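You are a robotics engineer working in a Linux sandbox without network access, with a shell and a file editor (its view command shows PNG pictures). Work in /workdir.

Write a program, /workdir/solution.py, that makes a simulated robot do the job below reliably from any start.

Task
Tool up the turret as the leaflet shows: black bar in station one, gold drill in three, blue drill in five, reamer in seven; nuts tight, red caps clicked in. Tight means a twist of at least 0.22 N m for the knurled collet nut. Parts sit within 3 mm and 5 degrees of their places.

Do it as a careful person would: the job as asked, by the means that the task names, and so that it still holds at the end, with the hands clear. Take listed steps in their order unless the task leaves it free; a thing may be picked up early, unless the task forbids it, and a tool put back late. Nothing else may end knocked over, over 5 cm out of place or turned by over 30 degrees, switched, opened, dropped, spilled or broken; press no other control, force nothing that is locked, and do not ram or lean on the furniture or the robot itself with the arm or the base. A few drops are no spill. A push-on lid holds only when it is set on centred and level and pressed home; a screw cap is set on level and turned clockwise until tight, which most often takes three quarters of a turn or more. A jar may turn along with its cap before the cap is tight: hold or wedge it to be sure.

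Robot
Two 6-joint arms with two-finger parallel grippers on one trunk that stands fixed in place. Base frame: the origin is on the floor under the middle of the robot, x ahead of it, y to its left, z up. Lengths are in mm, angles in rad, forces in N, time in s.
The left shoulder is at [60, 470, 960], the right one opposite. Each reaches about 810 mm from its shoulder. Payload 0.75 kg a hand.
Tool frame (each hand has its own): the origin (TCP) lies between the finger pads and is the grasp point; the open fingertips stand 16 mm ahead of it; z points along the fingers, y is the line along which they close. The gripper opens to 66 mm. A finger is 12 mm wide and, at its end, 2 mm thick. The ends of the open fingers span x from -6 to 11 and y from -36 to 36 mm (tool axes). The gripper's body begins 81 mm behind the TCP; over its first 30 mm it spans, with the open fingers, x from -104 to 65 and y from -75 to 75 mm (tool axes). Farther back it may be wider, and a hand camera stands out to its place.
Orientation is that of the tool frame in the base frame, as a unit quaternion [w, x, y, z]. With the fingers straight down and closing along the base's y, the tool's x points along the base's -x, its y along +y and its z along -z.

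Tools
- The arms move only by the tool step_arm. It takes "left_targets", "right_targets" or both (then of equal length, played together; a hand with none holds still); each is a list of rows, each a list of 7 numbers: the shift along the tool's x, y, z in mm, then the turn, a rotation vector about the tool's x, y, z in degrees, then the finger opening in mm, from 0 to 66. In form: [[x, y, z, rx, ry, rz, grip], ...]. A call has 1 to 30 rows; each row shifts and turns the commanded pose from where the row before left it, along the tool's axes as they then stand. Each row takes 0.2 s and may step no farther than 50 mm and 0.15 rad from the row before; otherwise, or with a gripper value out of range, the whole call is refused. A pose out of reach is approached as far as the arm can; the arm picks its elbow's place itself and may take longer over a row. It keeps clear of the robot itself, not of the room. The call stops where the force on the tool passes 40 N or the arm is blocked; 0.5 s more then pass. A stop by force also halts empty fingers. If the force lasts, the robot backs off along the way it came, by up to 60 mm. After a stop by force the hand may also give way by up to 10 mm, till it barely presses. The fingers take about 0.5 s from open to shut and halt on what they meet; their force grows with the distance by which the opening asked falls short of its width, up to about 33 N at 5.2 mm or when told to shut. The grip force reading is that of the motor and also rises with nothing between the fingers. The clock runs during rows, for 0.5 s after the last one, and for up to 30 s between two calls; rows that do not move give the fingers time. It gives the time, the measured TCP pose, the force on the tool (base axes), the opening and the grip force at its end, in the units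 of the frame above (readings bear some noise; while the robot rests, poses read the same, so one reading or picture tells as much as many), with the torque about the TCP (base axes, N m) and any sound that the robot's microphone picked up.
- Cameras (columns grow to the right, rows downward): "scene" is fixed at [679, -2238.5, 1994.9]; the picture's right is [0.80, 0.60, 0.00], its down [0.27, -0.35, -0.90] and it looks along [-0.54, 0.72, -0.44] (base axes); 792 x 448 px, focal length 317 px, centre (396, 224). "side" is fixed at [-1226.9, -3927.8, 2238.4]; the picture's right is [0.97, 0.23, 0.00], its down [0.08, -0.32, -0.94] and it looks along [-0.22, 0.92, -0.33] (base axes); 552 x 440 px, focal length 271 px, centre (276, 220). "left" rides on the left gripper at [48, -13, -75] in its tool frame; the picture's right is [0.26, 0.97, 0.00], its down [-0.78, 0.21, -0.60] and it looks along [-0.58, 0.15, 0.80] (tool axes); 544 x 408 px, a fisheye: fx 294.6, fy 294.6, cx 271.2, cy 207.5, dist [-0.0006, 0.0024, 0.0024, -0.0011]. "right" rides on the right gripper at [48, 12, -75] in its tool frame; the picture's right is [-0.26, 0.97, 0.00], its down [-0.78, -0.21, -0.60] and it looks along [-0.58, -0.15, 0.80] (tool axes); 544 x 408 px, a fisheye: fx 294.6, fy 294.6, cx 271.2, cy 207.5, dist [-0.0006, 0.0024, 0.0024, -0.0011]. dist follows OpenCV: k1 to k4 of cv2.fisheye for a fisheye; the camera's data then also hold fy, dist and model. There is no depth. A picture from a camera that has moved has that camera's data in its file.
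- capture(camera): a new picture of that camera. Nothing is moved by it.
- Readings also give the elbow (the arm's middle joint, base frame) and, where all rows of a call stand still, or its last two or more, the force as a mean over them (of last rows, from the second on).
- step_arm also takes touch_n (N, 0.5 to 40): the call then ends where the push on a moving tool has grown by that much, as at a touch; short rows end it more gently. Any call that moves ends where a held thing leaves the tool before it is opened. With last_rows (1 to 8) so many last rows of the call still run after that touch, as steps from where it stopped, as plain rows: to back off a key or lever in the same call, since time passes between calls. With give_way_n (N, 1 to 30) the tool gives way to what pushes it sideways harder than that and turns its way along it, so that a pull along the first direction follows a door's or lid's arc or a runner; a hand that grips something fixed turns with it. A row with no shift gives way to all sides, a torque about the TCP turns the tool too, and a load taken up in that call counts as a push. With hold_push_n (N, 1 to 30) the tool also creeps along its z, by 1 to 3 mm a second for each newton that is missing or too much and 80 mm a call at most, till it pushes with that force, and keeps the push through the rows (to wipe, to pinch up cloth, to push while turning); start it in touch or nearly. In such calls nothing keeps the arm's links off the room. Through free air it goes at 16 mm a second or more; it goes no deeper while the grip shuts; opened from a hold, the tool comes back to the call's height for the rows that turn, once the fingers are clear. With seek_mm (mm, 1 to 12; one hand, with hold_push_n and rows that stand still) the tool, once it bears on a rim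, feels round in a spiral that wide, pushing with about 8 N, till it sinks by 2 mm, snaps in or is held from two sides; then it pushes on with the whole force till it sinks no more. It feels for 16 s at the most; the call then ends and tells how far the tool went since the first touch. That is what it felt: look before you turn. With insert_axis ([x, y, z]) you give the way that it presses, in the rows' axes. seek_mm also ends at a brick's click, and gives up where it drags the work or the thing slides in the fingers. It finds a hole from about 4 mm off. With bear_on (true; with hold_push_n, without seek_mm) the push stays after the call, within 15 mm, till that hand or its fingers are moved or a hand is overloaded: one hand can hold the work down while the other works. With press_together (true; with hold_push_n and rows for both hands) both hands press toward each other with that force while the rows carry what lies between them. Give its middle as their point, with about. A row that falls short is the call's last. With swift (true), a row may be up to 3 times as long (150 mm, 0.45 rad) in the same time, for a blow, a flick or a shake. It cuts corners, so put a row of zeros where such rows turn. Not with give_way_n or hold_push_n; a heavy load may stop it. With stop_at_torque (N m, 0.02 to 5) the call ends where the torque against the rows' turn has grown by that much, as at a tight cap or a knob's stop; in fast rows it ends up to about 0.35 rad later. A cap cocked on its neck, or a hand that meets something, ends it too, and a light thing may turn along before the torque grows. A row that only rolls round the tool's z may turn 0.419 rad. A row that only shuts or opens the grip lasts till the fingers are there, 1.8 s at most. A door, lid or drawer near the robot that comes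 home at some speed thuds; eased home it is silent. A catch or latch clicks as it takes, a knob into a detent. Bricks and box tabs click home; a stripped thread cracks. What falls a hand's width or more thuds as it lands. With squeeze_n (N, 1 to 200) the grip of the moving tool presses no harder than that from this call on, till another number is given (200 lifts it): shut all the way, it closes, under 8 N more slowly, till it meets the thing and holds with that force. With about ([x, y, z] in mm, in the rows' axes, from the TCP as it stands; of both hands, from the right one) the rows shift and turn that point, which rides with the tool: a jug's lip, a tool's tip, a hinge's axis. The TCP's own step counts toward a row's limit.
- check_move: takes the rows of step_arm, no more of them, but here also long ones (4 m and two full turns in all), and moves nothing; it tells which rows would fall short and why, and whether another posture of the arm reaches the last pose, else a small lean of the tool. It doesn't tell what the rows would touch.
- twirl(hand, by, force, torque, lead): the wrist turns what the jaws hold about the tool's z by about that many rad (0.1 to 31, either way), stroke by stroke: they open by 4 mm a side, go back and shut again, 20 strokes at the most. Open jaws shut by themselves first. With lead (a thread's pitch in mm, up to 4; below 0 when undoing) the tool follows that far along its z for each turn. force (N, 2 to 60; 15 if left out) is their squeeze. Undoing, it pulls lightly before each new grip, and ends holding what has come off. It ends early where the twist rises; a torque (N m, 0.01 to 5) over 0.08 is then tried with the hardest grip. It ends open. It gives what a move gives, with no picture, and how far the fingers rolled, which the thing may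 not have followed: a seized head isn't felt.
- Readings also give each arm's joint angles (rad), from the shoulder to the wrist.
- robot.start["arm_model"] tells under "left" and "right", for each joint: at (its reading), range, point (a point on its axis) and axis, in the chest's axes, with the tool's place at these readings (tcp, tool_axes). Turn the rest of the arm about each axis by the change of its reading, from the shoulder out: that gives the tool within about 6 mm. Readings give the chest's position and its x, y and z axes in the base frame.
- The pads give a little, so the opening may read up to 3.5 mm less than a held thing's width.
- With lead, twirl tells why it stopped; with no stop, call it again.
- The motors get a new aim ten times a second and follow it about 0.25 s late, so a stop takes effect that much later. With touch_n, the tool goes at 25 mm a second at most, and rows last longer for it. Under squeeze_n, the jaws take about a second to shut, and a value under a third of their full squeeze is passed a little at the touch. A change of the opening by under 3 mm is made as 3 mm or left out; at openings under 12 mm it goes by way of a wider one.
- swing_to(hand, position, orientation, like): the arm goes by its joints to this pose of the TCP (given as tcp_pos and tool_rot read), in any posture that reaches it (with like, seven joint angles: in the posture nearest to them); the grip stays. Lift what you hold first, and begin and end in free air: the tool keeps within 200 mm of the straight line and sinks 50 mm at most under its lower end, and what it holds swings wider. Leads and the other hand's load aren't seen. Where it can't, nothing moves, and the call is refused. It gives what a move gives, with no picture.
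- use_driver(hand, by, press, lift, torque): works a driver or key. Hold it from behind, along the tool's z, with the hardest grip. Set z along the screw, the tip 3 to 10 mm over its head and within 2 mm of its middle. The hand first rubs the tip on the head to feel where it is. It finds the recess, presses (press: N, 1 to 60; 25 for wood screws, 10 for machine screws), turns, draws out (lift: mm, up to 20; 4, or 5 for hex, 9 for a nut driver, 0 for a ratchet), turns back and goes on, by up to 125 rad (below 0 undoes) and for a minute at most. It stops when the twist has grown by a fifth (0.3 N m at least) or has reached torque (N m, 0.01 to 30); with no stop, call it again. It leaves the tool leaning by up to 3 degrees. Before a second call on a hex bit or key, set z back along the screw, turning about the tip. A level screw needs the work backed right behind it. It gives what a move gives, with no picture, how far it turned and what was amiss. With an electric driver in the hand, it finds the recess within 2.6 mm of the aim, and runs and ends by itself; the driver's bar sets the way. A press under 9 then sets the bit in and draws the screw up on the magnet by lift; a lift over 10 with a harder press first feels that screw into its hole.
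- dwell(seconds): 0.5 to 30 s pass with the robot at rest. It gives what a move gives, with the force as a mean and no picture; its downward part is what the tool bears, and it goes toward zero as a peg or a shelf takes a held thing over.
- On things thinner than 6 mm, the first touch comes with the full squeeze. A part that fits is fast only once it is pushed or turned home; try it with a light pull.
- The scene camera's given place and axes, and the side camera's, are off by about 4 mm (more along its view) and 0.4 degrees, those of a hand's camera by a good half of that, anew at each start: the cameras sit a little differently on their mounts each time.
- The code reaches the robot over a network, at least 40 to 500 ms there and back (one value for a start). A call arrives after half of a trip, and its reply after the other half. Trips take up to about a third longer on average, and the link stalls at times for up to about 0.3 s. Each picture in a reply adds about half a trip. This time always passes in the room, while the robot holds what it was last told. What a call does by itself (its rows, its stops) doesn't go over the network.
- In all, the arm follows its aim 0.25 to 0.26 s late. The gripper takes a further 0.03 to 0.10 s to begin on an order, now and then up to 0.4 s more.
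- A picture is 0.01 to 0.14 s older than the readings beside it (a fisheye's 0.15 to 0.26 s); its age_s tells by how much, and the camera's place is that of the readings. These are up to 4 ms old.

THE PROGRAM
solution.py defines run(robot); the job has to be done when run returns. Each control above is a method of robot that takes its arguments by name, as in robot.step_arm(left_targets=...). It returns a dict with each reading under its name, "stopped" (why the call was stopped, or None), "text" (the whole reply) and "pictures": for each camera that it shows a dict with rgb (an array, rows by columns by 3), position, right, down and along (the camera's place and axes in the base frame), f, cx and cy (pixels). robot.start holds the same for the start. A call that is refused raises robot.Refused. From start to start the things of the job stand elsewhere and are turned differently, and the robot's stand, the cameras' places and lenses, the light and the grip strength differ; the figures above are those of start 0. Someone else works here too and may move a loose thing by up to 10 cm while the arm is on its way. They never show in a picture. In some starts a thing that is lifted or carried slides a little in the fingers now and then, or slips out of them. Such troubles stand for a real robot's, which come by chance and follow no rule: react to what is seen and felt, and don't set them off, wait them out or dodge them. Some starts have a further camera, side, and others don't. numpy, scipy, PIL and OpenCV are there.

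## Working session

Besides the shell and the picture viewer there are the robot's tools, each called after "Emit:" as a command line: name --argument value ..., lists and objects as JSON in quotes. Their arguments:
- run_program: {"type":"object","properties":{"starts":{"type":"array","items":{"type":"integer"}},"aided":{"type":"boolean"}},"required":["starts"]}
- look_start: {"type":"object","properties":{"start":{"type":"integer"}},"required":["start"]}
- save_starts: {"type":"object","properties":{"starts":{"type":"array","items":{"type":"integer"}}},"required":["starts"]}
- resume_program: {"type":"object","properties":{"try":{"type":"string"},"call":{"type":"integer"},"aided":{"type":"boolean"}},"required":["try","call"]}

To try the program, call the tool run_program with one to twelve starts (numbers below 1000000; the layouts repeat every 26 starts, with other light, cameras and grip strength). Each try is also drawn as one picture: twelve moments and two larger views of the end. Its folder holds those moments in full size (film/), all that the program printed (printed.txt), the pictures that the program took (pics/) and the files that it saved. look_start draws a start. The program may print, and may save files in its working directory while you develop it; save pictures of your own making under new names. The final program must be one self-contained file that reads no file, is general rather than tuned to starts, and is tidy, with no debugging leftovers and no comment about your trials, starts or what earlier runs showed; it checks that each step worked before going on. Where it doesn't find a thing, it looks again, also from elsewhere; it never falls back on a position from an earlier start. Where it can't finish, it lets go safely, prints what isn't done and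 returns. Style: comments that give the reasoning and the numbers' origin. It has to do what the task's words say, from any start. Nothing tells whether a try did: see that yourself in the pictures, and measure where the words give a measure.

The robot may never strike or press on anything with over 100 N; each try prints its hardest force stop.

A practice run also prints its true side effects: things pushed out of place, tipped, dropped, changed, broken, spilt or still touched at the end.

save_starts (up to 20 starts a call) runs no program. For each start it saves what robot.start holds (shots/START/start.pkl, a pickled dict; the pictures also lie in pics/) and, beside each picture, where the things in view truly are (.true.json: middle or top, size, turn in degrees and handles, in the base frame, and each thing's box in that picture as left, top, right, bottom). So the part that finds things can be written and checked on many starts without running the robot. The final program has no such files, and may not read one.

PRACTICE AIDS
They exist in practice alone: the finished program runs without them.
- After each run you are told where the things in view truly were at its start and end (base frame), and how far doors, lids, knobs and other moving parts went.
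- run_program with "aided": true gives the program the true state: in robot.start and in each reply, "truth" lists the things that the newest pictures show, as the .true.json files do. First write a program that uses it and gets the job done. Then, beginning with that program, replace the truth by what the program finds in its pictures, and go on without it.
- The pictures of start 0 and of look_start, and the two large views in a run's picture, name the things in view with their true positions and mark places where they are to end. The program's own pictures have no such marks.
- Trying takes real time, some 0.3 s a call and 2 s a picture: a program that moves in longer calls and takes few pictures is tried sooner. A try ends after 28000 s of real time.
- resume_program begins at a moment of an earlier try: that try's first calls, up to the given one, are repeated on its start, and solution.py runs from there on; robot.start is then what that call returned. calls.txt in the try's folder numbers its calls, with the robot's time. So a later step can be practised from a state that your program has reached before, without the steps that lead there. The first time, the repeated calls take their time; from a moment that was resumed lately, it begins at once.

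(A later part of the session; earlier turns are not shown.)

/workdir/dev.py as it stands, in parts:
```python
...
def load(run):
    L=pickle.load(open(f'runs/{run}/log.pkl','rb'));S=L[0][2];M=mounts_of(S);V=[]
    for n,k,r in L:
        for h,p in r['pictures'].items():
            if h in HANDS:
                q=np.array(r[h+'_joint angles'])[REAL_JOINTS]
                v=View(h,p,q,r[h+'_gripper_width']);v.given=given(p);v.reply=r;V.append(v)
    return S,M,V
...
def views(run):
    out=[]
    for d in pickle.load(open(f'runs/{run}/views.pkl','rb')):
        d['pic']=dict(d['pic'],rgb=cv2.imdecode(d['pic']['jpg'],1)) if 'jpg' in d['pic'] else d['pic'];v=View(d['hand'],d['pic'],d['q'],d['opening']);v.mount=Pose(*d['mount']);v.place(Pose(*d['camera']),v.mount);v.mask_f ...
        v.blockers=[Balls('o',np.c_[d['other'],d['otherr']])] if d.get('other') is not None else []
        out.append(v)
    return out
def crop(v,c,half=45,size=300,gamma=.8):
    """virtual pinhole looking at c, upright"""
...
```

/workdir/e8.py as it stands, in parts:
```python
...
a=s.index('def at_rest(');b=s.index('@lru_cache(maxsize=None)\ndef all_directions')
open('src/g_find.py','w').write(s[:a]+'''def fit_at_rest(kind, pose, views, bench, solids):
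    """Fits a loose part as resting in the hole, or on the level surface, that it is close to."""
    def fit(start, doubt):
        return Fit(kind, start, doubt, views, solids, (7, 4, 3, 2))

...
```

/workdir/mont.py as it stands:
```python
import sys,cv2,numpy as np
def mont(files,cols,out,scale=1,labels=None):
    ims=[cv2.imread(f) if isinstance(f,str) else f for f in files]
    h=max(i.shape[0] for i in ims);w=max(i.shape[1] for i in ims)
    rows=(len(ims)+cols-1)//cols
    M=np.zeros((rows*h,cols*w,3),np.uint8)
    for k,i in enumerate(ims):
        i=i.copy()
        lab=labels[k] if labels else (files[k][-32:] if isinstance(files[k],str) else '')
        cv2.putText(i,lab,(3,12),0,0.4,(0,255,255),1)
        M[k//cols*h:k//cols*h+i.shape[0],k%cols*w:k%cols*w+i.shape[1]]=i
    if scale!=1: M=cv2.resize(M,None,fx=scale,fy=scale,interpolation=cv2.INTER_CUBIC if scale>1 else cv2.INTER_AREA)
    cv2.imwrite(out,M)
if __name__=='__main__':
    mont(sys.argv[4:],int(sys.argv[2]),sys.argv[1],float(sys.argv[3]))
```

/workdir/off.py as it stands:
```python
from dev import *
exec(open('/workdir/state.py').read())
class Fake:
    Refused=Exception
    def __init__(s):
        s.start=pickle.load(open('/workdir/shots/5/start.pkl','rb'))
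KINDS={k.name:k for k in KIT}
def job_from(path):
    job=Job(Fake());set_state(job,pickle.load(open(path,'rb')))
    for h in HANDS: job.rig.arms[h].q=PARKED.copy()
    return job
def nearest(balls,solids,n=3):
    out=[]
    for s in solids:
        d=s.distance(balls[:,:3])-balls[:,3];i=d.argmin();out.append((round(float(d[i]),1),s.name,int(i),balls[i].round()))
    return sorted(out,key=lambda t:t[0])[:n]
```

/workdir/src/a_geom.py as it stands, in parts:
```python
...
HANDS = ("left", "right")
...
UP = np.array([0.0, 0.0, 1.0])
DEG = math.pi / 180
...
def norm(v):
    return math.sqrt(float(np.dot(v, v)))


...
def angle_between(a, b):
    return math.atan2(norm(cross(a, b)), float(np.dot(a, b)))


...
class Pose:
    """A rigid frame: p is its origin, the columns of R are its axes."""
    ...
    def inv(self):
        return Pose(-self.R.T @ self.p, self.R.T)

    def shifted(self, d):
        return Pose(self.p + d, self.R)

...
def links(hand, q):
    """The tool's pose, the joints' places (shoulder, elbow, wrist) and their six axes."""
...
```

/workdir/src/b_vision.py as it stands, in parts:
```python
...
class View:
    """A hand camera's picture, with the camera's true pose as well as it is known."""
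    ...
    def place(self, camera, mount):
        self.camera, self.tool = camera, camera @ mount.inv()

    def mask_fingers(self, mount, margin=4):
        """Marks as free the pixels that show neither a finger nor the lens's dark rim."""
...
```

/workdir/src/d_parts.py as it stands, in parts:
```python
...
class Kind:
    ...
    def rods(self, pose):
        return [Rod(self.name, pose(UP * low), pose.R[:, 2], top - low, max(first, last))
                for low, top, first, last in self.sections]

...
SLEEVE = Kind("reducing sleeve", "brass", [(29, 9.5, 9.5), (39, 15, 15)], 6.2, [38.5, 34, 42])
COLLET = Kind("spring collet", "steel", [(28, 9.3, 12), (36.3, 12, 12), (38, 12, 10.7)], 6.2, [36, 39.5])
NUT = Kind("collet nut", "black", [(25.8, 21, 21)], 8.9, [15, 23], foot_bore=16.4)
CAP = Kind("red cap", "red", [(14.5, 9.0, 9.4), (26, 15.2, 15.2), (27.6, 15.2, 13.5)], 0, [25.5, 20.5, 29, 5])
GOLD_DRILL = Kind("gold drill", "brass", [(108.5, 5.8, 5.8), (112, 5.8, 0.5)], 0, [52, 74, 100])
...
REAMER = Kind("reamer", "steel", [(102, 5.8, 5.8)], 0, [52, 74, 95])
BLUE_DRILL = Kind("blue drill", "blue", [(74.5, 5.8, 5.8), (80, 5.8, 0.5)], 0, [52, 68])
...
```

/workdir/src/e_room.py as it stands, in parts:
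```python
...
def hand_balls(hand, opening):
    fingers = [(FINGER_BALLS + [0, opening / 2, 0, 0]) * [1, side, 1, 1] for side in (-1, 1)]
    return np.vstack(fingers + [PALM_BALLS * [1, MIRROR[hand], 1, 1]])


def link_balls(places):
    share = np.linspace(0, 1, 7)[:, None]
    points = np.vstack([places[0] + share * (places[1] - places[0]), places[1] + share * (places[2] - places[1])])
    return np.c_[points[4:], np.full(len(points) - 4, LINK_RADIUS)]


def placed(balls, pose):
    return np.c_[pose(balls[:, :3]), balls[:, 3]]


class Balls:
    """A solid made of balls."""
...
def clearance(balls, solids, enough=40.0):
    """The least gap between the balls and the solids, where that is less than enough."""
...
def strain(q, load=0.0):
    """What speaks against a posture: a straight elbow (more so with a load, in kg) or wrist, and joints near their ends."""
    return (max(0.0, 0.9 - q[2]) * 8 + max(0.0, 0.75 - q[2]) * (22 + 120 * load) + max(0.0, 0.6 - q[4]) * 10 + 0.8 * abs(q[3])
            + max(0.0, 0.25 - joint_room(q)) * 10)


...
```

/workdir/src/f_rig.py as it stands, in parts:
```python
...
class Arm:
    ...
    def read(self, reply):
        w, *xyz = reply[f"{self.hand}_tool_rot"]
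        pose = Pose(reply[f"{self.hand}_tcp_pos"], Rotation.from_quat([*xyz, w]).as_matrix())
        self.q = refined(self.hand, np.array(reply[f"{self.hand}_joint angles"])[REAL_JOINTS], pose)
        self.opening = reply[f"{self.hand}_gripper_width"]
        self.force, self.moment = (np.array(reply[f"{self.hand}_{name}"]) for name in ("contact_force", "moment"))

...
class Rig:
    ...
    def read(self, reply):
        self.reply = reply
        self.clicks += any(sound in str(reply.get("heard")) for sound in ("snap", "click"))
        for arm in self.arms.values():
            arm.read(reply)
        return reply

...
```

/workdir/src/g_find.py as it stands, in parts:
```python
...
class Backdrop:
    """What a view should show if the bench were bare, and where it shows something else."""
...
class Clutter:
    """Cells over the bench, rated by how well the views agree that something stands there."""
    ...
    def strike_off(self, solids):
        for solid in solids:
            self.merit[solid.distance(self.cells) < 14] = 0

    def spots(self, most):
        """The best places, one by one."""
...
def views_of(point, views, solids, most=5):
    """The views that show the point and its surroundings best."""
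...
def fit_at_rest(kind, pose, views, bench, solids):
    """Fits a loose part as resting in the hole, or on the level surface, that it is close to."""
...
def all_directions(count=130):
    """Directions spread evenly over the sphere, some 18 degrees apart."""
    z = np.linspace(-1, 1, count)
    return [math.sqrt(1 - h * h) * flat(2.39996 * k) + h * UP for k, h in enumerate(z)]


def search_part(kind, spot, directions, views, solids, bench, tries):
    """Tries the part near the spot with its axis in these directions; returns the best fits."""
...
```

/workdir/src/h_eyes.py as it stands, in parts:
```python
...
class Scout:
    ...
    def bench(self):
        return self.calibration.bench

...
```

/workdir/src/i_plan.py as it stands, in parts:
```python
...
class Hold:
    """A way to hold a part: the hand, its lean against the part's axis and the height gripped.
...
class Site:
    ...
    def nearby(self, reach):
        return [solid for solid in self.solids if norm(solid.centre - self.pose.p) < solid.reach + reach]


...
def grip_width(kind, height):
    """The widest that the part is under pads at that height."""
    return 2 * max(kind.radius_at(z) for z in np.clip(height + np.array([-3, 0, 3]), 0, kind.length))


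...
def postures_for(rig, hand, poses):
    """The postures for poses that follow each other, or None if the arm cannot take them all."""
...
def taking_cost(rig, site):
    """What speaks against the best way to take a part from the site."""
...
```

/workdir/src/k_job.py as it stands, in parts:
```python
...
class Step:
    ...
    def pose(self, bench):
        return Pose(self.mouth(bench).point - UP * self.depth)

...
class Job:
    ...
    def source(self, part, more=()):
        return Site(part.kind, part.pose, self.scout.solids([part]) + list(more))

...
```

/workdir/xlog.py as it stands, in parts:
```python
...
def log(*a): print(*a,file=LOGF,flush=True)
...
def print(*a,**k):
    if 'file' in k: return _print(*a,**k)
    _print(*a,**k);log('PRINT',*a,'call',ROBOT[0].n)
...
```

```bash
cd /workdir && python3 t85.py 061 | cut -c1-200; for d in runs/061_*; do echo == $d; grep -A2 EARLY $d/log.txt | cut -c1-150 | head -12; done
```

```text
runs/061_start182 [445. -80. 740.]
  S9 reamer row 4 [ 59.5 -283. 141. ] -> [] | found []  | ok
  S11 gold drill row 18 [ 23.7 -114.3 153.4] -> [((158, -155, 6), 90)] | found [('160,-167,5', '101')]  | ok
  S15 boring holder row 14 [-39.6 10. 125.4] -> [((-61, 21, 97), 0)] | found []  | ok
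  S19 reducing sleeve row 18 [-81.9 -2.6 118.4] -> [((-60, -37, 82), 48)] | found [('-57,-36,85', '154')]  | there is no way to fetch it. call 1268
  S22 blue drill row 23 [ 56.5 -77.3 129.5] -> [((99, -180, 6), 90)] | found [('98,-179,6', '90')]  | there is no way to fetch it. call 1400
  S26 black bar row 11 [ -4.7 -206.7 104.4] -> [((-51, -134, 6), 90)] | found [('-51,-135,7', '91')]  | ok
runs/061_start187 [495.  20. 740.]
  S2 red cap row 15 [ -14.4 -142.5 78.1] -> [((-44, -197, 22), 0)] | found []  | ok
  S11 gold drill row 6 [ -0.9 -85.1 138.7] -> [((0, -154, 6), 90)] | found [('14,-153,8', '92')]  | ok
  S14 collet nut row 11 [-60.8 35.8 205.3] -> [((-144, 344, 21), 90)] | found [('-144,344,21', '91')]  | the left arm was stopped in row 7 (left 
  S15 collet nut NATURAL -> [((-90, 309, 21), 90)] | found [('-90,309,21', '91')]  | the left arm was stopped in row 4 (left 
  S16 collet nut NATURAL -> [((-131, 320, 13), 180)] | found []  | the collet nut is the other way round. c
  S19 boring holder row 2 [188. 240.2 59.8] -> [((158, 227, 35), 180)] | found [('158,227,35', '180')]  | the left arm was stopped in row 2 (left 
  S20 boring holder NATURAL -> [((-172, 119, 23), 90)] | found [('-172,119,23', '89')]  | ok
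  S24 blue drill row 11 [ -18.2 -194.2 153.6] -> [((97, -141, 6), 90)] | found [('101,-139,6', '91')]  | the blue drill is not where it was. call
runs/061_start190 [445. 120. 740.]
  S8 spring collet row 10 [ 16.8 -149.7 148.7] -> [((16, -200, 11), 83)] | found [('17,-200,12', '81')]  | there is no way to fetch it. call 367
  S12 reamer row 3 [ 55.6 -265.6 141.2] -> [((72, -310, 39), 90)] | found [('245,-143,8', '92')]  | there is no way to fetch it. call 756
  S20 blue drill row 23 [ 82.2 -36.1 124. ] -> [((175, 93, 6), 90)] | found [('175,92,6', '89')]  | ok
runs/061_start193 [445.  20. 740.]
  S7 spring collet row 21 [ 7.7 40.7 110.2] -> [((12, -44, 81), 180)] | found [('12,-44,81', '180')]  | ok
  S19 blue drill row 13 [ 54.8 -50.3 127.6] -> [((29, -53, 70), 87)] | found [('29,-57,70', '93')]  | there is no way to fetch it. call 1143
runs/061_start196 [495. -80. 740.]
  S1 red cap row 2 [ -95.2 -149.9 62.7] -> [((-75, -150, 14), 180)] | found [('-75,-150,14', '180')]  | ok
  S10 spring collet row 19 [ 2.2 75.3 110.4] -> [((-32, 59, 73), 83)] | found [('386,-55,13', '77')]  | ok
  S16 reamer row 8 [ 1.9 -111.3 120.6] -> [((-29, -253, 28), 90)] | found [('224,-301,47', '150')]  | the fingers did not close on the reamer.
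  S20 boring holder row 13 [ -0.9 -103.5 143.5] -> [((10, -210, 23), 74)] | found [('11,-210,22', '74')]  | ok
  S26 reducing sleeve row 25 [ 82. 11.2 117.5] -> [((49, -26, 75), 82)] | found [('49,-25,75', '80')]  | ok
  S28 blue drill row 9 [ -15.6 -159.5 120.5] -> [((11, -111, 6), 90)] | found [] ['blue drill'] | there is no way to fetch it. call 1732
runs/061_start198 [445. -30. 740.]
  S4 red cap row 12 [ 60.4 -18. 102.1] -> [((56, -63, 90), 0)] | found [] ['red cap'] | ok
  S12 spring collet row 11 [ 13.1 40.2 127.6] -> [((-16, -50, 81), 180)] | found [('-16,-51,81', '180')]  | ok
  S17 gold drill row 1 [ 36.9 -168.9 71.4] -> [((-2, -208, 34), 97)] | found [('22,-199,37', '80')]  | forced drop. call 829
  S18 reamer row 11 [ -42.6 -117.3 124.4] -> [((-281, -47, -688), 90)] | found [] ['red cap', 'spring collet', 'gold drill', 'reamer'] | there is no way to fetch it. call 938
  S23 boring holder row 13 [-79.3 29.8 95.3] -> [((473, 217, -717), 90)] | found [] ['red cap', 'boring holder'] | there is no way to fetch it. call 1246
  S27 reducing sleeve row 15 [ 1.5 -174.7 99.8] -> [((29, -148, 13), 82)] | found [('29,-148,13', '79')]  | ok
  S29 blue drill row 7 [ -17.2 -261.3 63.8] -> [((25, -246, 6), 90)] | found [('25,-247,6', '90')]  | there is no way to fetch it. call 1676
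== runs/061_start182
   EARLY collet holder 24.977065934185134
 AT the collet holder of station 3 v [54] a0.67 c1.00 n192 [ 0.4 -0.3 26.1] home True T[-0.4  0.3  0.1] t0/0 y121 t 432.8
STATE 6 call 285 t 432.8
--
   EARLY spring collet 13.904867893948108
 AT the spring collet of station 7 v [59] a0.64 c1.00 n94 [ 0.1 -0.  76.3] home True T[ 0.1  0.1 -0.3] t0/1 y93 t 482.7
STATE 7 call 318 t 482.7
--
   EARLY spring collet 13.575926898972057
 AT the spring collet of station 3 v [63] a0.66 c1.00 n92 [ 0.2  0.1 76.6] home True T[-0.2 -0.4 -0.6] t0/1 y24 t 528.1
STATE 8 call 347 t 528.1
--
== runs/061_start187
   EARLY collet holder 25.477243081929487
 AT the collet holder of station 7 v [77] a0.65 c1.00 n209 [-0.2  0.1 26. ] home True T[0.3 0.2 0.3] t0/1 y102 t 647.7
STATE 6 call 329 t 647.7
--
   EARLY spring collet 13.43338915864274
 AT the spring collet of station 7 v [87] a0.67 c1.00 n87 [-0.2 -0.6 76.4] home True T[ 0.3  0.7 -0.4] t0/0 y136 t 782.4
STATE 8 call 411 t 782.4
--
   EARLY spring collet 14.022128889108558
 AT the spring collet of station 3 v [92] a0.65 c1.00 n86 [ 0.1 -0.7 76.2] home True T[-0.1 -0.1 -0.2] t0/0 y-172 t 839.6
STATE 9 call 446 t 839.6
--
== runs/061_start190
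   EARLY collet holder 25.7464634080834
 AT the collet holder of station 7 v [50] a0.62 c1.00 n212 [ 0.3 -0.  25.9] home True T[0.1 0.2 0.4] t0/1 y128 t 380.6
STATE 5 call 234 t 380.6
--
   EARLY spring collet 12.289008124596648
 AT the spring collet of station 7 v [60] a0.57 c1.00 n86 [-0.3 -0.1 75.5] home True T[0.4 0.1 0.5] t0/0 y-120 t 487.9
STATE 7 call 309 t 487.9
--
   EARLY boring holder 24.234280902407477
 AT the boring holder of station 5 v [367] a0.83 c1.00 n167 [ 0.6 -0.6 25.1] home True T[-0.3  0.2  0.9] t0/1 y-81 t 2102.7
STATE 16 call 1042 t 2102.7
--
== runs/061_start193
   EARLY collet holder 24.607770806708913
 AT the collet holder of station 7 v [49] a0.70 c1.00 n213 [ 0.  -0.1 26. ] home True T[0.1 0.5 0.2] t0/1 y124 t 361.2
STATE 5 call 241 t 361.2
--
   EARLY spring collet 13.167071321214053
 AT the spring collet of station 7 v [79] a0.60 c1.00 n86 [-0.1 -0.9 75.9] home True T[ 0.1 -0.   0.1] t0/0 y130 t 579.1
STATE 8 call 390 t 579.1
--
   EARLY reamer 26.722273723678086
 AT the reamer of station 7 v [184] a0.65 c1.00 n82 [-0.4 -0.3 75.7] home True T[-0.3  0.5  0.3] t0/0 y-123 t 1077.8
STATE 13 call 643 t 1077.8
--
== runs/061_start196
   EARLY collet holder 24.615829235504634
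 AT the collet holder of station 3 v [148] a0.66 c1.00 n201 [-0.5  0.5 24.3] home True T[-0.1 -0.7  1.9] t0/1 y118 t 1012.4
STATE 9 call 559 t 1012.4
--
   EARLY boring holder 24.647645063960113
 AT the boring holder of station 5 v [407] a0.83 c1.00 n169 [ 1.   1.6 25. ] home True T[-0.8 -1.2  1. ] t0/1 y-35 t 2419.5
STATE 21 call 1242 t 2419.5
--
   EARLY reducing sleeve 16.99365483375618
 AT the reducing sleeve of station 5 v [558] a0.78 c1.00 n98 [ 0.8  0.7 66.8] home True T[-0.7 -0.6  0.7] t0/0 y64 t 3221.7
STATE 27 call 1597 t 3221.7
== runs/061_start198
   EARLY collet holder 24.088459280038705
 AT the collet holder of station 7 v [182] a0.61 c1.00 n212 [-0.7  0.7 25.7] home True T[ 0.1 -0.   0.5] t0/1 y11 t 1097.2
STATE 10 call 516 t 1097.2
--
   EARLY collet holder 24.60773681200169
 AT the collet holder of station 3 v [187] a0.46 c1.00 n213 [-0.5  0.8 25.4] home True T[-0.7  0.1  0.9] t0/2 y13 t 1158.8
STATE 11 call 558 t 1158.8
--
   EARLY spring collet 12.8656357310266
 AT the spring collet of station 7 v [211] a0.66 c1.00 n93 [-0.2 -0.1 76.5] home True T[ 0.3  0.  -0.5] t0/1 y151 t 1333.1
STATE 13 call 647 t 1333.1
```

```bash
cd /workdir && for d in runs/061_*; do awk '/EARLY/{e=$0;f=1;next} f&&(/^ AT/||/^PRINT/){print e " => " substr($0,1,110);f=0}' $d/log.txt; done | grep -v "home True" | cut -c1-200; cat runs/061_*/log.txt | grep -c EARLY; grep -l "held thing left" runs/0[45]*/log.txt | tr '\n' ' '; cat t30.py t80.py dev.py ed.py | cut -c1-250
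```

```text
32
runs/041_start104/log.txt runs/044_start107/log.txt runs/057_start154/log.txt runs/057_start155/log.txt runs/058_start176/log.txt runs/058_start180/log.txt runs/058_start181/log.txt from dev import *
V=views(sys.argv[1]);ims=[]
for i in map(int,sys.argv[2:]):
    v=V[i];im=draw(v,s=1.4,gamma=.8)
    for n,p in v.d['parts']:
        k=[k for k in KIT if k.name==n][0];E=k.edges(Pose(*p),v.camera.p,4.0);dots(im,v,E.points,s=1.4)
    if v.d['held']:
        k=[k for k in KIT if k.name==v.d['held'][0]][0];E=k.edges(v.tool@Pose(*v.d['held'][1]),v.camera.p,2.0);dots(im,v,E.points,s=1.4,col=(255,255,0))
    cv2.putText(im,str(i),(10,30),0,1,(0,255,255),2);ims.append(im)
if len(ims)>1 and len(ims)%2: ims.append(ims[0]*0)
cv2.imwrite('v/a.png',ims[0] if len(ims)==1 else np.vstack([np.hstack(ims[k:k+2]) for k in range(0,len(ims),2)]))
import pickle,sys
V=pickle.load(open(f'runs/{sys.argv[1]}/views.pkl','rb'))
for i in map(int,sys.argv[3:]):
    v=V[i];print(i,v['hand'],v['call'],v['O'],[(t['name'],t['centre'],t['tilt']) for t in v['truth'] if sys.argv[2] in t['name']])
import glob,pickle,sys,time,json
for f in sorted(glob.glob('/workdir/src/*.py')): exec(compile(open(f).read(),f,'exec'))
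from mont import mont
np.set_printoptions(precision=2,suppress=True,linewidth=200)
def given(p): return Pose(p['position'],Rotation.from_matrix(np.array([p['right'],p['down'],p['along']]).T).as_matrix())
def mounts_of(S): return {h:forward(h,np.array(S['arm_model'][h]['at'])[REAL_JOINTS]).inv()@given(S['pictures'][h]) for h in HANDS}
def load(run):
    L=pickle.load(open(f'runs/{run}/log.pkl','rb'));S=L[0][2];M=mounts_of(S);V=[]
    for n,k,r in L:
        for h,p in r['pictures'].items():
            if h in HANDS:
                q=np.array(r[h+'_joint angles'])[REAL_JOINTS]
                v=View(h,p,q,r[h+'_gripper_width']);v.given=given(p);v.reply=r;V.append(v)
    return S,M,V
def draw(v,E=None,cam=None,s=1.8,gamma=1,mask=False,col=(0,255,0)):
    im=cv2.resize((255*(v.rgb[...,::-1]/255)**gamma).astype(np.uint8),None,fx=s,fy=s,interpolation=cv2.INTER_CUBIC)
    if mask:
        m=cv2.resize(v.free*255,im.shape[1::-1]);im[cv2.Canny(m,50,100)>0]=(0,0,255)
    if E is not None: dots(im,v,E.points,cam,s,col)
    return im
def dots(im,v,X,cam=None,s=1.8,col=(0,255,0)):
    for u in (v.project(X,cam)+.5)*s-.5:
        if np.abs(u).max()<5000: cv2.circle(im,(int(round(u[0]*8)),int(round(u[1]*8))),6,col,-1,cv2.LINE_AA,3)
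def views(run):
    out=[]
    for d in pickle.load(open(f'runs/{run}/views.pkl','rb')):
        d['pic']=dict(d['pic'],rgb=cv2.imdecode(d['pic']['jpg'],1)) if 'jpg' in d['pic'] else d['pic'];v=View(d['hand'],d['pic'],d['q'],d['opening']);v.mount=Pose(*d['mount']);v.place(Pose(*d['camera']),v.mount);v.mask_fingers(v.mount);v.anchored=d['
        v.blockers=[Balls('o',np.c_[d['other'],d['otherr']])] if d.get('other') is not None else []
        out.append(v)
    return out
def crop(v,c,half=45,size=300,gamma=.8):
    """virtual pinhole looking at c, upright"""
    z=unit(c-v.camera.p);x=unit(cross(z,UP)) if abs(z[2])<.999 else np.array([0,1.,0]);y=cross(z,x)
    g=(np.arange(size)+.5)/size*2*half-half
    P=c+g[None,:,None]*x+g[:,None,None]*y
    im=sample(v.rgb,v.project(P),cv2.INTER_CUBIC)
    d=norm(c-v.camera.p)
    def pr(X):
        Y=X-v.camera.p;k=d/(Y@z);return (np.stack([Y@x*k,Y@y*k],-1)+half)/(2*half)*size-.5
    return (255*(im[...,::-1]/255)**gamma).astype(np.uint8).copy(),pr
def pts(im,U,col=(0,255,0),r=5):
    for u in U:
        if np.abs(u).max()<5000: cv2.circle(im,(int(round(u[0]*8)),int(round(u[1]*8))),r,col,-1,cv2.LINE_AA,3)
KN={'boring holder':BORING_HOLDER,'collet holder':COLLET_HOLDER,'reducing sleeve':SLEEVE,'spring collet':COLLET,'knurled collet nut':NUT,'blanking cap':CAP,'twist drill':GOLD_DRILL,'boring bar':BLACK_BAR,'reamer':REAMER,'short spot drill':BLUE_DRILL}
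def truth_of(V):
    T={(t['name'],tuple(t['centre'])):t for v in V for t in v.d['truth'] or []}
    d=[t for t in T.values() if t['name']=='twist drill'][0]['centre']
    O=np.array([round((d[0]-60)/5)*5,round((d[1]+192.5)/10)*10,740.])
    return [dict(t,c=np.array(t['centre'])-O,kind=KN.get(t['name']),foot=t['foot_top_z'][0]-740) for t in T.values()]
def sub(f,a,b,n=1):
    f='/workdir/'+f;s=open(f).read();assert s.count(a)==n,(f,a,s.count(a));open(f,'w').write(s.replace(a,b))
```

```bash
cd /workdir && cp -r src bak/src_c14a && cat > t86.py <<'EOF'
# broad grasp search on the failing cases
from off import *
CASES=[('061_start182',19,'reducing sleeve',(-57,-36)),('061_start182',22,'blue drill',(98,-179)),('061_start190',8,'spring collet',(17,-200)),('061_start193',19,'blue drill',(29,-57)),
('061_start196',20,'boring holder',(11,-210)),('061_start198',29,'blue drill',(25,-247)),('061_start193',7,'spring collet',(12,-44)),('061_start198',12,'spring collet',(-16,-51)),
('061_start196',26,'reducing sleeve',(49,-25)),('061_start198',27,'reducing sleeve',(29,-148))]
def case(k):
    run,s,name,xy=CASES[k];job=job_from(f'runs/{run}/state_{s}.pkl');B=job.scout.bench.inv()
    p=min((p for p in job.loose if p.kind.name==name),key=lambda p:norm(B(p.middle)[:2]-xy));return job,p
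if __name__=='__main__':
  for k in map(int,sys.argv[1:]):
    job,p=case(k);rig=job.rig;B=job.scout.bench.inv();kind=p.kind
    site=job.source(p);print(k,CASES[k][:2],kind.name,B(p.middle),p.pose.R[:,2],'T',job.scout.bench.p,'taking',taking_cost(rig,site),'lift',site.lift)
    solids=site.nearby(330);out=[];free=0
    for hand in HANDS:
      for height in np.arange(3,kind.length+3,6.):
        w=grip_width(kind,height)
        own=hand_balls(hand,w+5)
        for lean in range(-170,181,10):
          for depth in (10,13.2):
            hold=Hold(hand,lean*DEG,height,depth)
            if clearance(placed(hand_balls(hand,w+2),hold.tool(Pose(np.zeros(3)),0.)),kind.rods(Pose(np.zeros(3))))<-1.5: continue
            for spin in np.arange(0,360,15)*DEG:
              tool=hold.tool(site.pose,spin)
              if tool.R[2,2]>.05: continue
              g=clearance(placed(own,tool),solids,6)
              if g<0: continue
              free+=1
              P=postures_for(rig,hand,[tool,tool.shifted(UP*site.lift)])
              if not P: continue
              g2=clearance(np.vstack([placed(own,tool.shifted(UP*u)) for u in (6,site.lift/2,site.lift)]+[link_balls(links(hand,P[0])[1])]),solids,7)
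              out.append((round(g2,1),round(g,1),hand,height,lean,depth,round(spin/DEG),round(abs(tool.R[2,1]),2),round(max(strain(q) for q in P),1)))
    out.sort(key=lambda o:-o[0]*2.5+o[-1]+4*o[-2])
    print('   free',free,'reachable',len(out))
    for o in out[:4]: print('     ',o)
EOF
ulimit -v 3000000; (python3 t86.py 0 1 2 3 4 > v/o1.txt 2>&1 &) ; python3 t86.py 5 6 7 8 9 > v/o2.txt 2>&1; sleep 20; cat v/o1.txt v/o2.txt
```

```text
0 ('061_start182', 19) reducing sleeve [-57.45 -36.21  85.42] [-0.38  0.23 -0.9 ] T [442.75 -71.87 740.  ] taking 23.84027997887745 lift 47.0
   free 1879 reachable 924
      (7, 4.6, 'right', np.float64(3.0), -160, 13.2, 180, np.float64(0.0), np.float64(0.1))
      (7, 6, 'right', np.float64(3.0), -150, 10, 180, np.float64(0.0), np.float64(0.1))
      (7, 6, 'right', np.float64(3.0), -150, 13.2, 180, np.float64(0.0), np.float64(0.1))
      (7, 4.5, 'right', np.float64(3.0), 150, 13.2, 0, np.float64(0.0), np.float64(0.1))
1 ('061_start182', 22) blue drill [  98.13 -179.1     5.69] [-0.3   0.95 -0.  ] T [442.75 -71.87 740.  ] taking inf lift 57.0
   free 36 reachable 18
      (4.8, 1.8, 'right', np.float64(75.0), -80, 13.2, 180, np.float64(0.0), np.float64(0.1))
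      (6.1, 0.1, 'right', np.float64(3.0), -90, 13.2, 195, np.float64(0.26), np.float64(2.5))
      (4.8, 0.3, 'right', np.float64(3.0), 140, 13.2, 0, np.float64(0.0), np.float64(2.1))
      (3.7, 1.2, 'right', np.float64(75.0), 90, 13.2, 0, np.float64(0.0), np.float64(0.0))
2 ('061_start190', 8) spring collet [  16.53 -199.58   12.1 ] [-0.06 -0.98  0.16] T [462.12 115.03 740.  ] taking inf lift 52.0
   free 0 reachable 0
3 ('061_start193', 19) blue drill [ 29.35 -56.74  70.1 ] [ 0.12 -0.99 -0.06] T [451.67  36.68 740.  ] taking inf lift 57.0
   free 28 reachable 6
      (2.8, 0.5, 'left', np.float64(3.0), 110, 13.2, 15, np.float64(0.26), np.float64(0.1))
      (0.8, 0.8, 'left', np.float64(9.0), 120, 13.2, 0, np.float64(0.0), np.float64(0.4))
      (3.1, 2.1, 'left', np.float64(3.0), 110, 13.2, 0, np.float64(0.0), np.float64(7.4))
      (1.3, 1.3, 'left', np.float64(3.0), 120, 13.2, 345, np.float64(0.26), np.float64(8.6))
4 ('061_start196', 20) boring holder [  10.72 -209.79   22.01] [-0.09 -0.96  0.28] T [495.69 -67.42 740.  ] taking inf lift 47.0
   free 0 reachable 0
5 ('061_start198', 29) blue drill [  25.42 -246.68    5.92] [ 0. -1.  0.] T [446.49 -19.23 740.  ] taking inf lift 57.0
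   free 0 reachable 0
6 ('061_start193', 7) spring collet [ 12.28 -43.56  80.66] [ 0. -0. -1.] T [451.67  36.68 740.  ] taking inf lift 37.0
   free 2802 reachable 678
      (7, 6, 'left', np.float64(9.0), -150, 10, 330, np.float64(0.0), np.float64(0.0))
      (7, 6, 'left', np.float64(9.0), -150, 13.2, 330, np.float64(0.0), np.float64(0.0))
      (7, 3.3, 'left', np.float64(15.0), -150, 10, 330, np.float64(0.0), np.float64(0.0))
      (7, 6.0, 'left', np.float64(15.0), -150, 13.2, 330, np.float64(0.0), np.float64(0.0))
7 ('061_start198', 12) spring collet [-16.48 -51.1   80.81] [-0. -0. -1.] T [446.49 -19.23 740.  ] taking inf lift 42.0
   free 2003 reachable 1122
      (7, 6, 'right', np.float64(9.0), 180, 10, 75, np.float64(0.0), np.float64(0.0))
      (7, 6, 'right', np.float64(9.0), 180, 10, 90, np.float64(0.0), np.float64(0.0))
      (7, 6, 'right', np.float64(9.0), 180, 10, 105, np.float64(0.0), np.float64(0.0))
      (7, 6, 'right', np.float64(9.0), 180, 10, 120, np.float64(0.0), np.float64(0.0))
8 ('061_start196', 26) reducing sleeve [ 48.8  -25.44  74.81] [-0.7  -0.7   0.17] T [495.69 -67.42 740.  ] taking 14.888688078401772 lift 52.0
   free 508 reachable 92
      (6.9, 3.4, 'right', np.float64(15.0), -60, 13.2, 180, np.float64(0.0), np.float64(0.0))
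      (7, 1.5, 'right', np.float64(15.0), -60, 10, 195, np.float64(0.26), np.float64(0.2))
      (7, 4.4, 'right', np.float64(15.0), -60, 13.2, 195, np.float64(0.26), np.float64(0.2))
      (7, 1.9, 'right', np.float64(33.0), -70, 13.2, 195, np.float64(0.26), np.float64(0.2))
9 ('061_start198', 27) reducing sleeve [  28.68 -148.24   12.66] [0.44 0.88 0.2 ] T [446.49 -19.23 740.  ] taking inf lift 52.0
   free 4 reachable 1
      (0.9, 0.9, 'right', np.float64(33.0), 120, 13.2, 330, np.float64(0.49), np.float64(6.2))
```

```bash
cd /workdir && cat > t87.py <<'EOF'
# re-find after a drop: survey views before state S
from off import *
import re
FC=[('061_start190',12,REAMER,(72,-310,39)),('061_start196',16,REAMER,(-29,-253,28)),('061_start196',10,COLLET,(-32,59,73)),('061_start198',4,CAP,(56,-63,90)),
('061_start196',28,BLUE_DRILL,(11,-111,6)),('061_start198',17,GOLD_DRILL,(-2,-208,34)),('061_start187',16,NUT,(-131,320,13)),('061_start187',24,BLUE_DRILL,(97,-141,6)),('061_start182',11,GOLD_DRILL,(158,-155,6)),('061_start182',19,SLEEVE,(-60,-37,82))]
def setup(run,s):
    L=open(f'runs/{run}/log.txt').read().split('\n');i=next(k for k,l in enumerate(L) if l.startswith(f'STATE {s} '))
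    c1=int(L[i].split()[3]);c0=int(next(l for l in L[i::-1] if l.startswith('PRINT')).split()[-1])
    job=job_from(f'runs/{run}/state_{s}.pkl');sc=job.scout;B=sc.bench
    D=pickle.load(open(f'runs/{run}/views.pkl','rb'));V=[]
    for n,d in enumerate(D):
        if c0<d['call']<=c1:
            d['pic']=dict(d['pic'],rgb=cv2.imdecode(d['pic']['jpg'],1));v=View(d['hand'],d['pic'],d['q'],d['opening']);m=Pose(*d['mount']);v.place(B@Pose(*d['camera']),m);v.mask_fingers(m)
            v.blockers=[Balls('o',np.c_[B(d['other']),d['otherr']])] if d.get('other') is not None else [];v.d=d;v.index=n;V.append(v)
    return job,V
if __name__=='__main__':
  ims=[]
  for k in map(int,sys.argv[1:]):
    run,s,kind,c=FC[k];job,V=setup(run,s);sc=job.scout;B=sc.bench;c=B(c)
    old=[p for p in job.loose if p.kind is kind and angle_between(p.pose.R[:,2],UP)>.05 or norm(p.middle-c)<25]
    sc.parts=[p for p in sc.parts if p not in old];solids=sc.solids()
    for v in V: v.backdrop=Backdrop(v,B,solids,sc.wood[v.hand])
    near=views_of(c,V,solids);t=time.time()
    F=search_part(kind,c,all_directions(),near,solids,B,6);t=time.time()-t
    F=[fit_at_rest(kind,f.pose,near,B,solids) for f in F]
    cl=Clutter(V,B,solids);cl.strike_off(s for s in solids if isinstance(s,Rod));sp=list(cl.spots(50))
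    print(k,run,s,kind.name,'views',len(V),[v.index for v in near],'t%.1f'%t,'spots',len(sp),'near',[(i,round(norm((p-c)[:2]))) for i,p in enumerate(sp) if norm((p-c)[:2])<45])
    for f in sorted(F,key=lambda f:-f.merit)[:3]: print('     a%.2f c%.2f n%d'%(f.agrees,f.coloured,f.count),f.middle-c,f.pose.R[:,2])
    for p in old:
        f=fit_at_rest(kind,p.pose,views_of(p.middle,V,solids),B,solids);print('   old a%.2f c%.2f n%d'%(f.agrees,f.coloured,f.count),B.inv()(f.middle),f.pose.R[:,2],'leaflet frame',(B@sc.leaflet).inv()(f.middle))
    row=[crop(v,c,70,240)[0] for v in near[:5]];ims.append(np.hstack(row+[np.zeros((240,240,3),np.uint8)]*(5-len(row))))
  cv2.imwrite('v/a.png',np.vstack(ims))
EOF
ulimit -v 3000000; python3 t87.py 0 1 2 3 4 5 6
```

```text
0 061_start190 12 reamer views 36 [236, 232, 252, 237, 249] t1.0 spots 50 near [(3, 44), (22, 22), (33, 30), (46, 29)]
     a0.59 c1.00 n274 [ 1.08  1.22 -8.14] [ 0.68 -0.71  0.15]
     a0.49 c1.00 n579 [1.8  2.36 2.48] [-0.67  0.74  0.11]
     a0.46 c1.00 n574 [0.64 3.54 5.64] [ 0.66 -0.74 -0.12]
   old a0.70 c1.00 n532 [ 244.78 -142.48    7.52] [-0.04  1.   -0.03] leaflet frame [   0.53 -117.89    7.52]
1 061_start196 16 reamer views 18 [299, 302, 296, 301, 300] t0.9 spots 50 near [(1, 28), (34, 6)]
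     a0.59 c1.00 n315 [-0.69  1.67 -5.88] [ 0.94 -0.31  0.16]
     a0.55 c1.00 n470 [-0.18  2.9  -3.33] [-0.93  0.35 -0.1 ]
     a0.49 c1.00 n582 [0.21 1.85 0.04] [-0.94  0.33 -0.  ]
   old a0.54 c1.00 n543 [ 224.22 -300.94   46.99] [-0.5  -0.04 -0.86] leaflet frame [  21.98 -204.35   46.99]
2 061_start196 10 spring collet views 36 [167, 175, 165, 157, 160] t1.1 spots 50 near [(11, 36), (36, 39)]
     a0.58 c1.00 n525 [ 0.49 -0.09  0.61] [-0.14  0.98  0.13]
     a0.52 c1.00 n521 [6.53 6.84 3.35] [-0.58  0.76  0.29]
     a0.44 c1.00 n507 [-1.24 -0.13  6.22] [-0.01  0.95 -0.31]Traceback (most recent call last):
  File "/workdir/t87.py", line 30, in <module>
    f=fit_at_rest(kind,p.pose,views_of(p.middle,V,solids),B,solids);print('   old a%.2f c%.2f n%d'%(f.agrees,f.coloured,f.count),B.inv()(f.middle),f.pose.R[:,2],'leaflet frame',(B@sc.leaflet).inv()(f.middle))
  File "/workdir/src/g_find.py", line 213, in fit_at_rest
    fits = [fit(pose, doubt)]
            ~~~^^^^^^^^^^^^^
  File "/workdir/src/g_find.py", line 196, in fit
    return Fit(kind, start, doubt, views, solids, (7, 4, 3, 2))
  File "/workdir/src/g_find.py", line 161, in __init__
    (offset, weight, seen), rows = (np.concatenate(column) for column in zip(*found)), np.vstack(rows)
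                                                                                       ~~~~~~~~~^^^^^^
    return _nx.concatenate(arrs, 0, dtype=dtype, casting=casting)
           ~~~~~~~~~~~~~~~^^^^^^^^^^^^^^^^^^^^^^^^^^^^^^^^^^^^^^^
ValueError: need at least one array to concatenate
```

```bash
cd /workdir && sed -i 's/views_of(p.middle,V,solids),B/views_of(p.middle,V,solids) or V[:1],B/' t87.py; ulimit -v 3000000; python3 t87.py 0 1 2 3 4 5 6 | tail -n +11
```

```text
2 061_start196 10 spring collet views 36 [167, 175, 165, 157, 160] t1.1 spots 50 near [(11, 36), (36, 39)]
     a0.58 c1.00 n525 [ 0.49 -0.09  0.61] [-0.14  0.98  0.13]
     a0.52 c1.00 n521 [6.53 6.84 3.35] [-0.58  0.76  0.29]
     a0.44 c1.00 n507 [-1.24 -0.13  6.22] [-0.01  0.95 -0.31]
   old a0.00 c0.00 n0 [386.39 -54.72  13.33] [0.82 0.52 0.22] leaflet frame [208.31  29.03  13.33]
3 061_start198 4 red cap views 51 [89, 65, 73, 80, 96] t1.1 spots 50 near [(15, 5), (46, 25)]
     a0.52 c1.00 n447 [  2.76   4.07 -14.54] [-0.01  0.   -1.  ]
     a0.51 c1.00 n445 [  2.71   4.02 -14.53] [ 0. -0. -1.]
     a0.51 c1.00 n445 [  2.71   4.01 -14.53] [ 0. -0. -1.]Traceback (most recent call last):
  File "/workdir/t87.py", line 24, in <module>
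    F=search_part(kind,c,all_directions(),near,solids,B,6);t=time.time()-t
  File "/workdir/src/g_find.py", line 246, in search_part
    rated.append((merit.max() / count, pose.shifted(shifts[merit.argmax()])))
                  ^^^^^^^^^
AttributeError: 'int' object has no attribute 'max'
```

View /workdir/v/a.png

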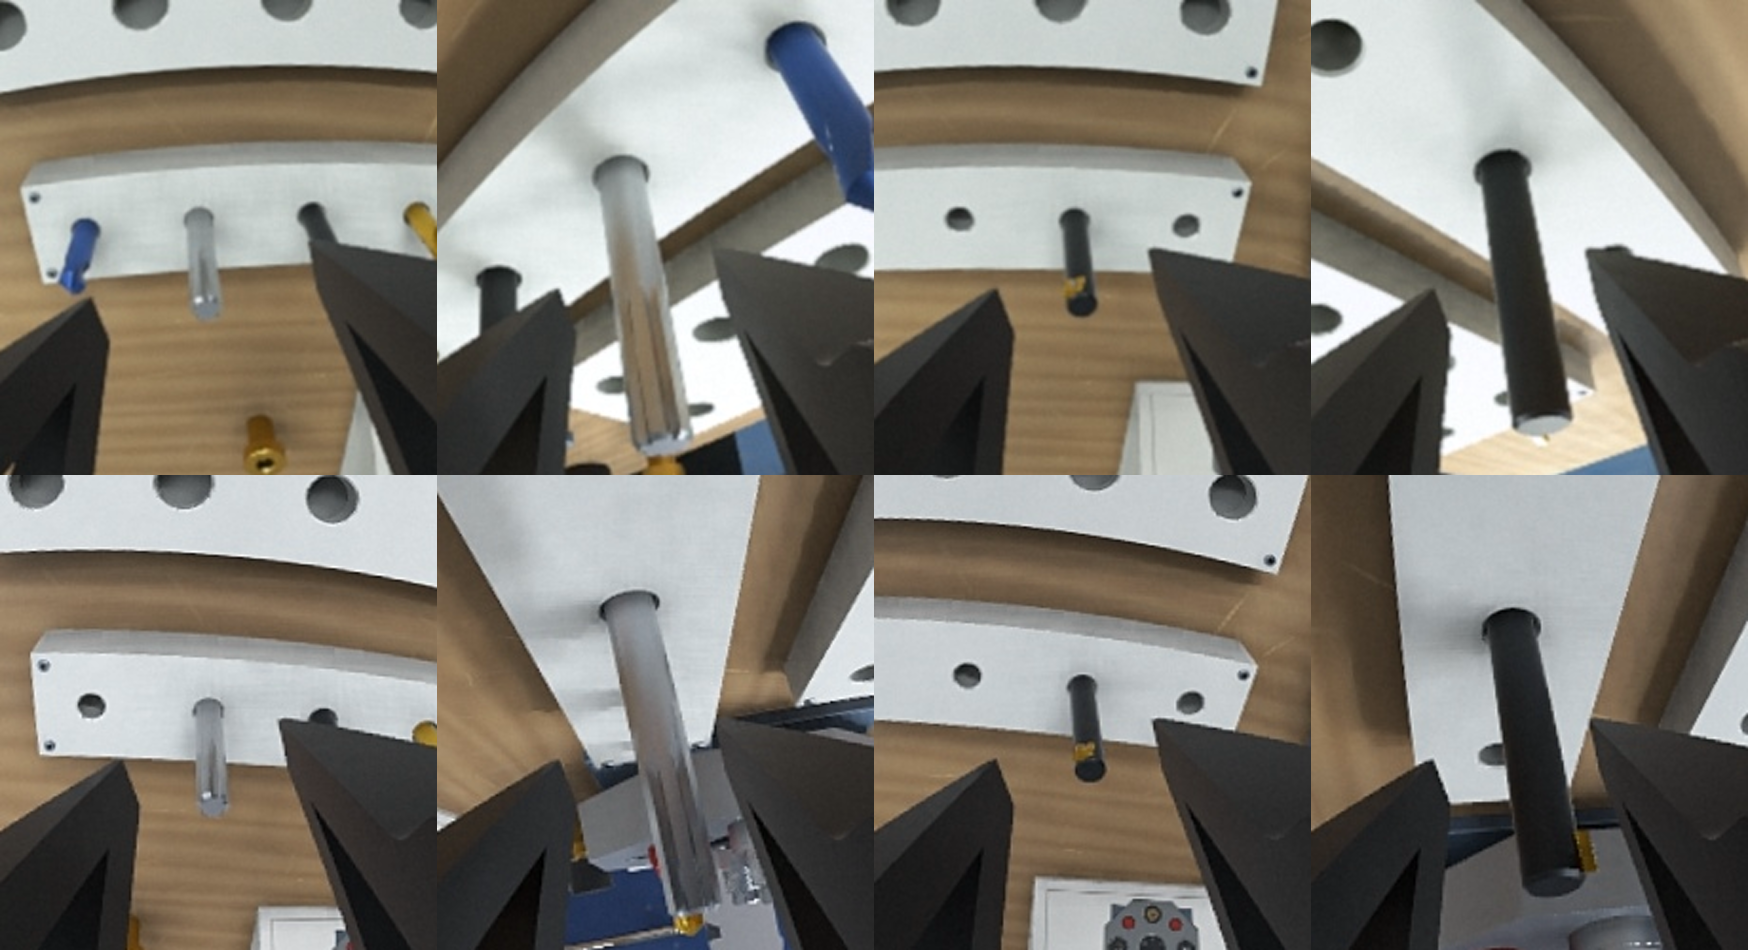

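```bash
cd /workdir && sed -i 's/near=views_of(c,V,solids);t=/near=views_of(c,V,solids) or views_of(c,V,[]);t=/' t87.py; ulimit -v 3000000; python3 t87.py 0 1 2 3 4 5 6 | tail -n +20
```

```text
4 061_start196 28 blue drill views 53 [613, 596, 610, 578, 592] t1.1 spots 50 near [(40, 40)]
     a0.85 c1.00 n131 [ 4.3  -1.11  1.58] [ 1.   -0.07 -0.07]
     a0.84 c1.00 n123 [ 4.08 -0.94  1.18] [ 1.   -0.08 -0.05]
     a0.73 c1.00 n184 [-0.64 -3.65 10.44] [ 1.   -0.09 -0.02]
5 061_start198 17 gold drill views 17 [276, 279, 273, 270, 277] t1.0 spots 50 near [(1, 4), (4, 42), (49, 21)]
     a0.55 c1.00 n359 [  1.72   0.89 -12.08] [-0.86 -0.32 -0.4 ]
     a0.54 c1.00 n457 [ 5.13  1.83 -1.45] [0.88 0.34 0.32]
     a0.49 c0.93 n403 [ 5.55 -2.38 -9.22] [0.82 0.43 0.38]
   old a0.58 c0.99 n576 [  20.25 -199.55   37.56] [0.92 0.36 0.17] leaflet frame [-198.92 -250.3    37.56]
6 061_start187 16 collet nut views 17 [183, 189] t0.3 spots 50 near [(0, 18), (1, 7), (7, 20), (9, 31), (27, 26)]
     a0.77 c1.00 n352 [ 0.07  0.28 -0.18] [ 0.  0. -1.]
     a0.77 c1.00 n352 [ 0.07  0.29 -0.19] [ 0.  0. -1.]
     a0.77 c1.00 n352 [ 0.07  0.29 -0.19] [ 0.  0. -1.]
   old a0.67 c1.00 n304 [-130.8   320.37   12.9 ] [-0. -0.  1.] leaflet frame [-360.69  303.01   12.9 ]
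```

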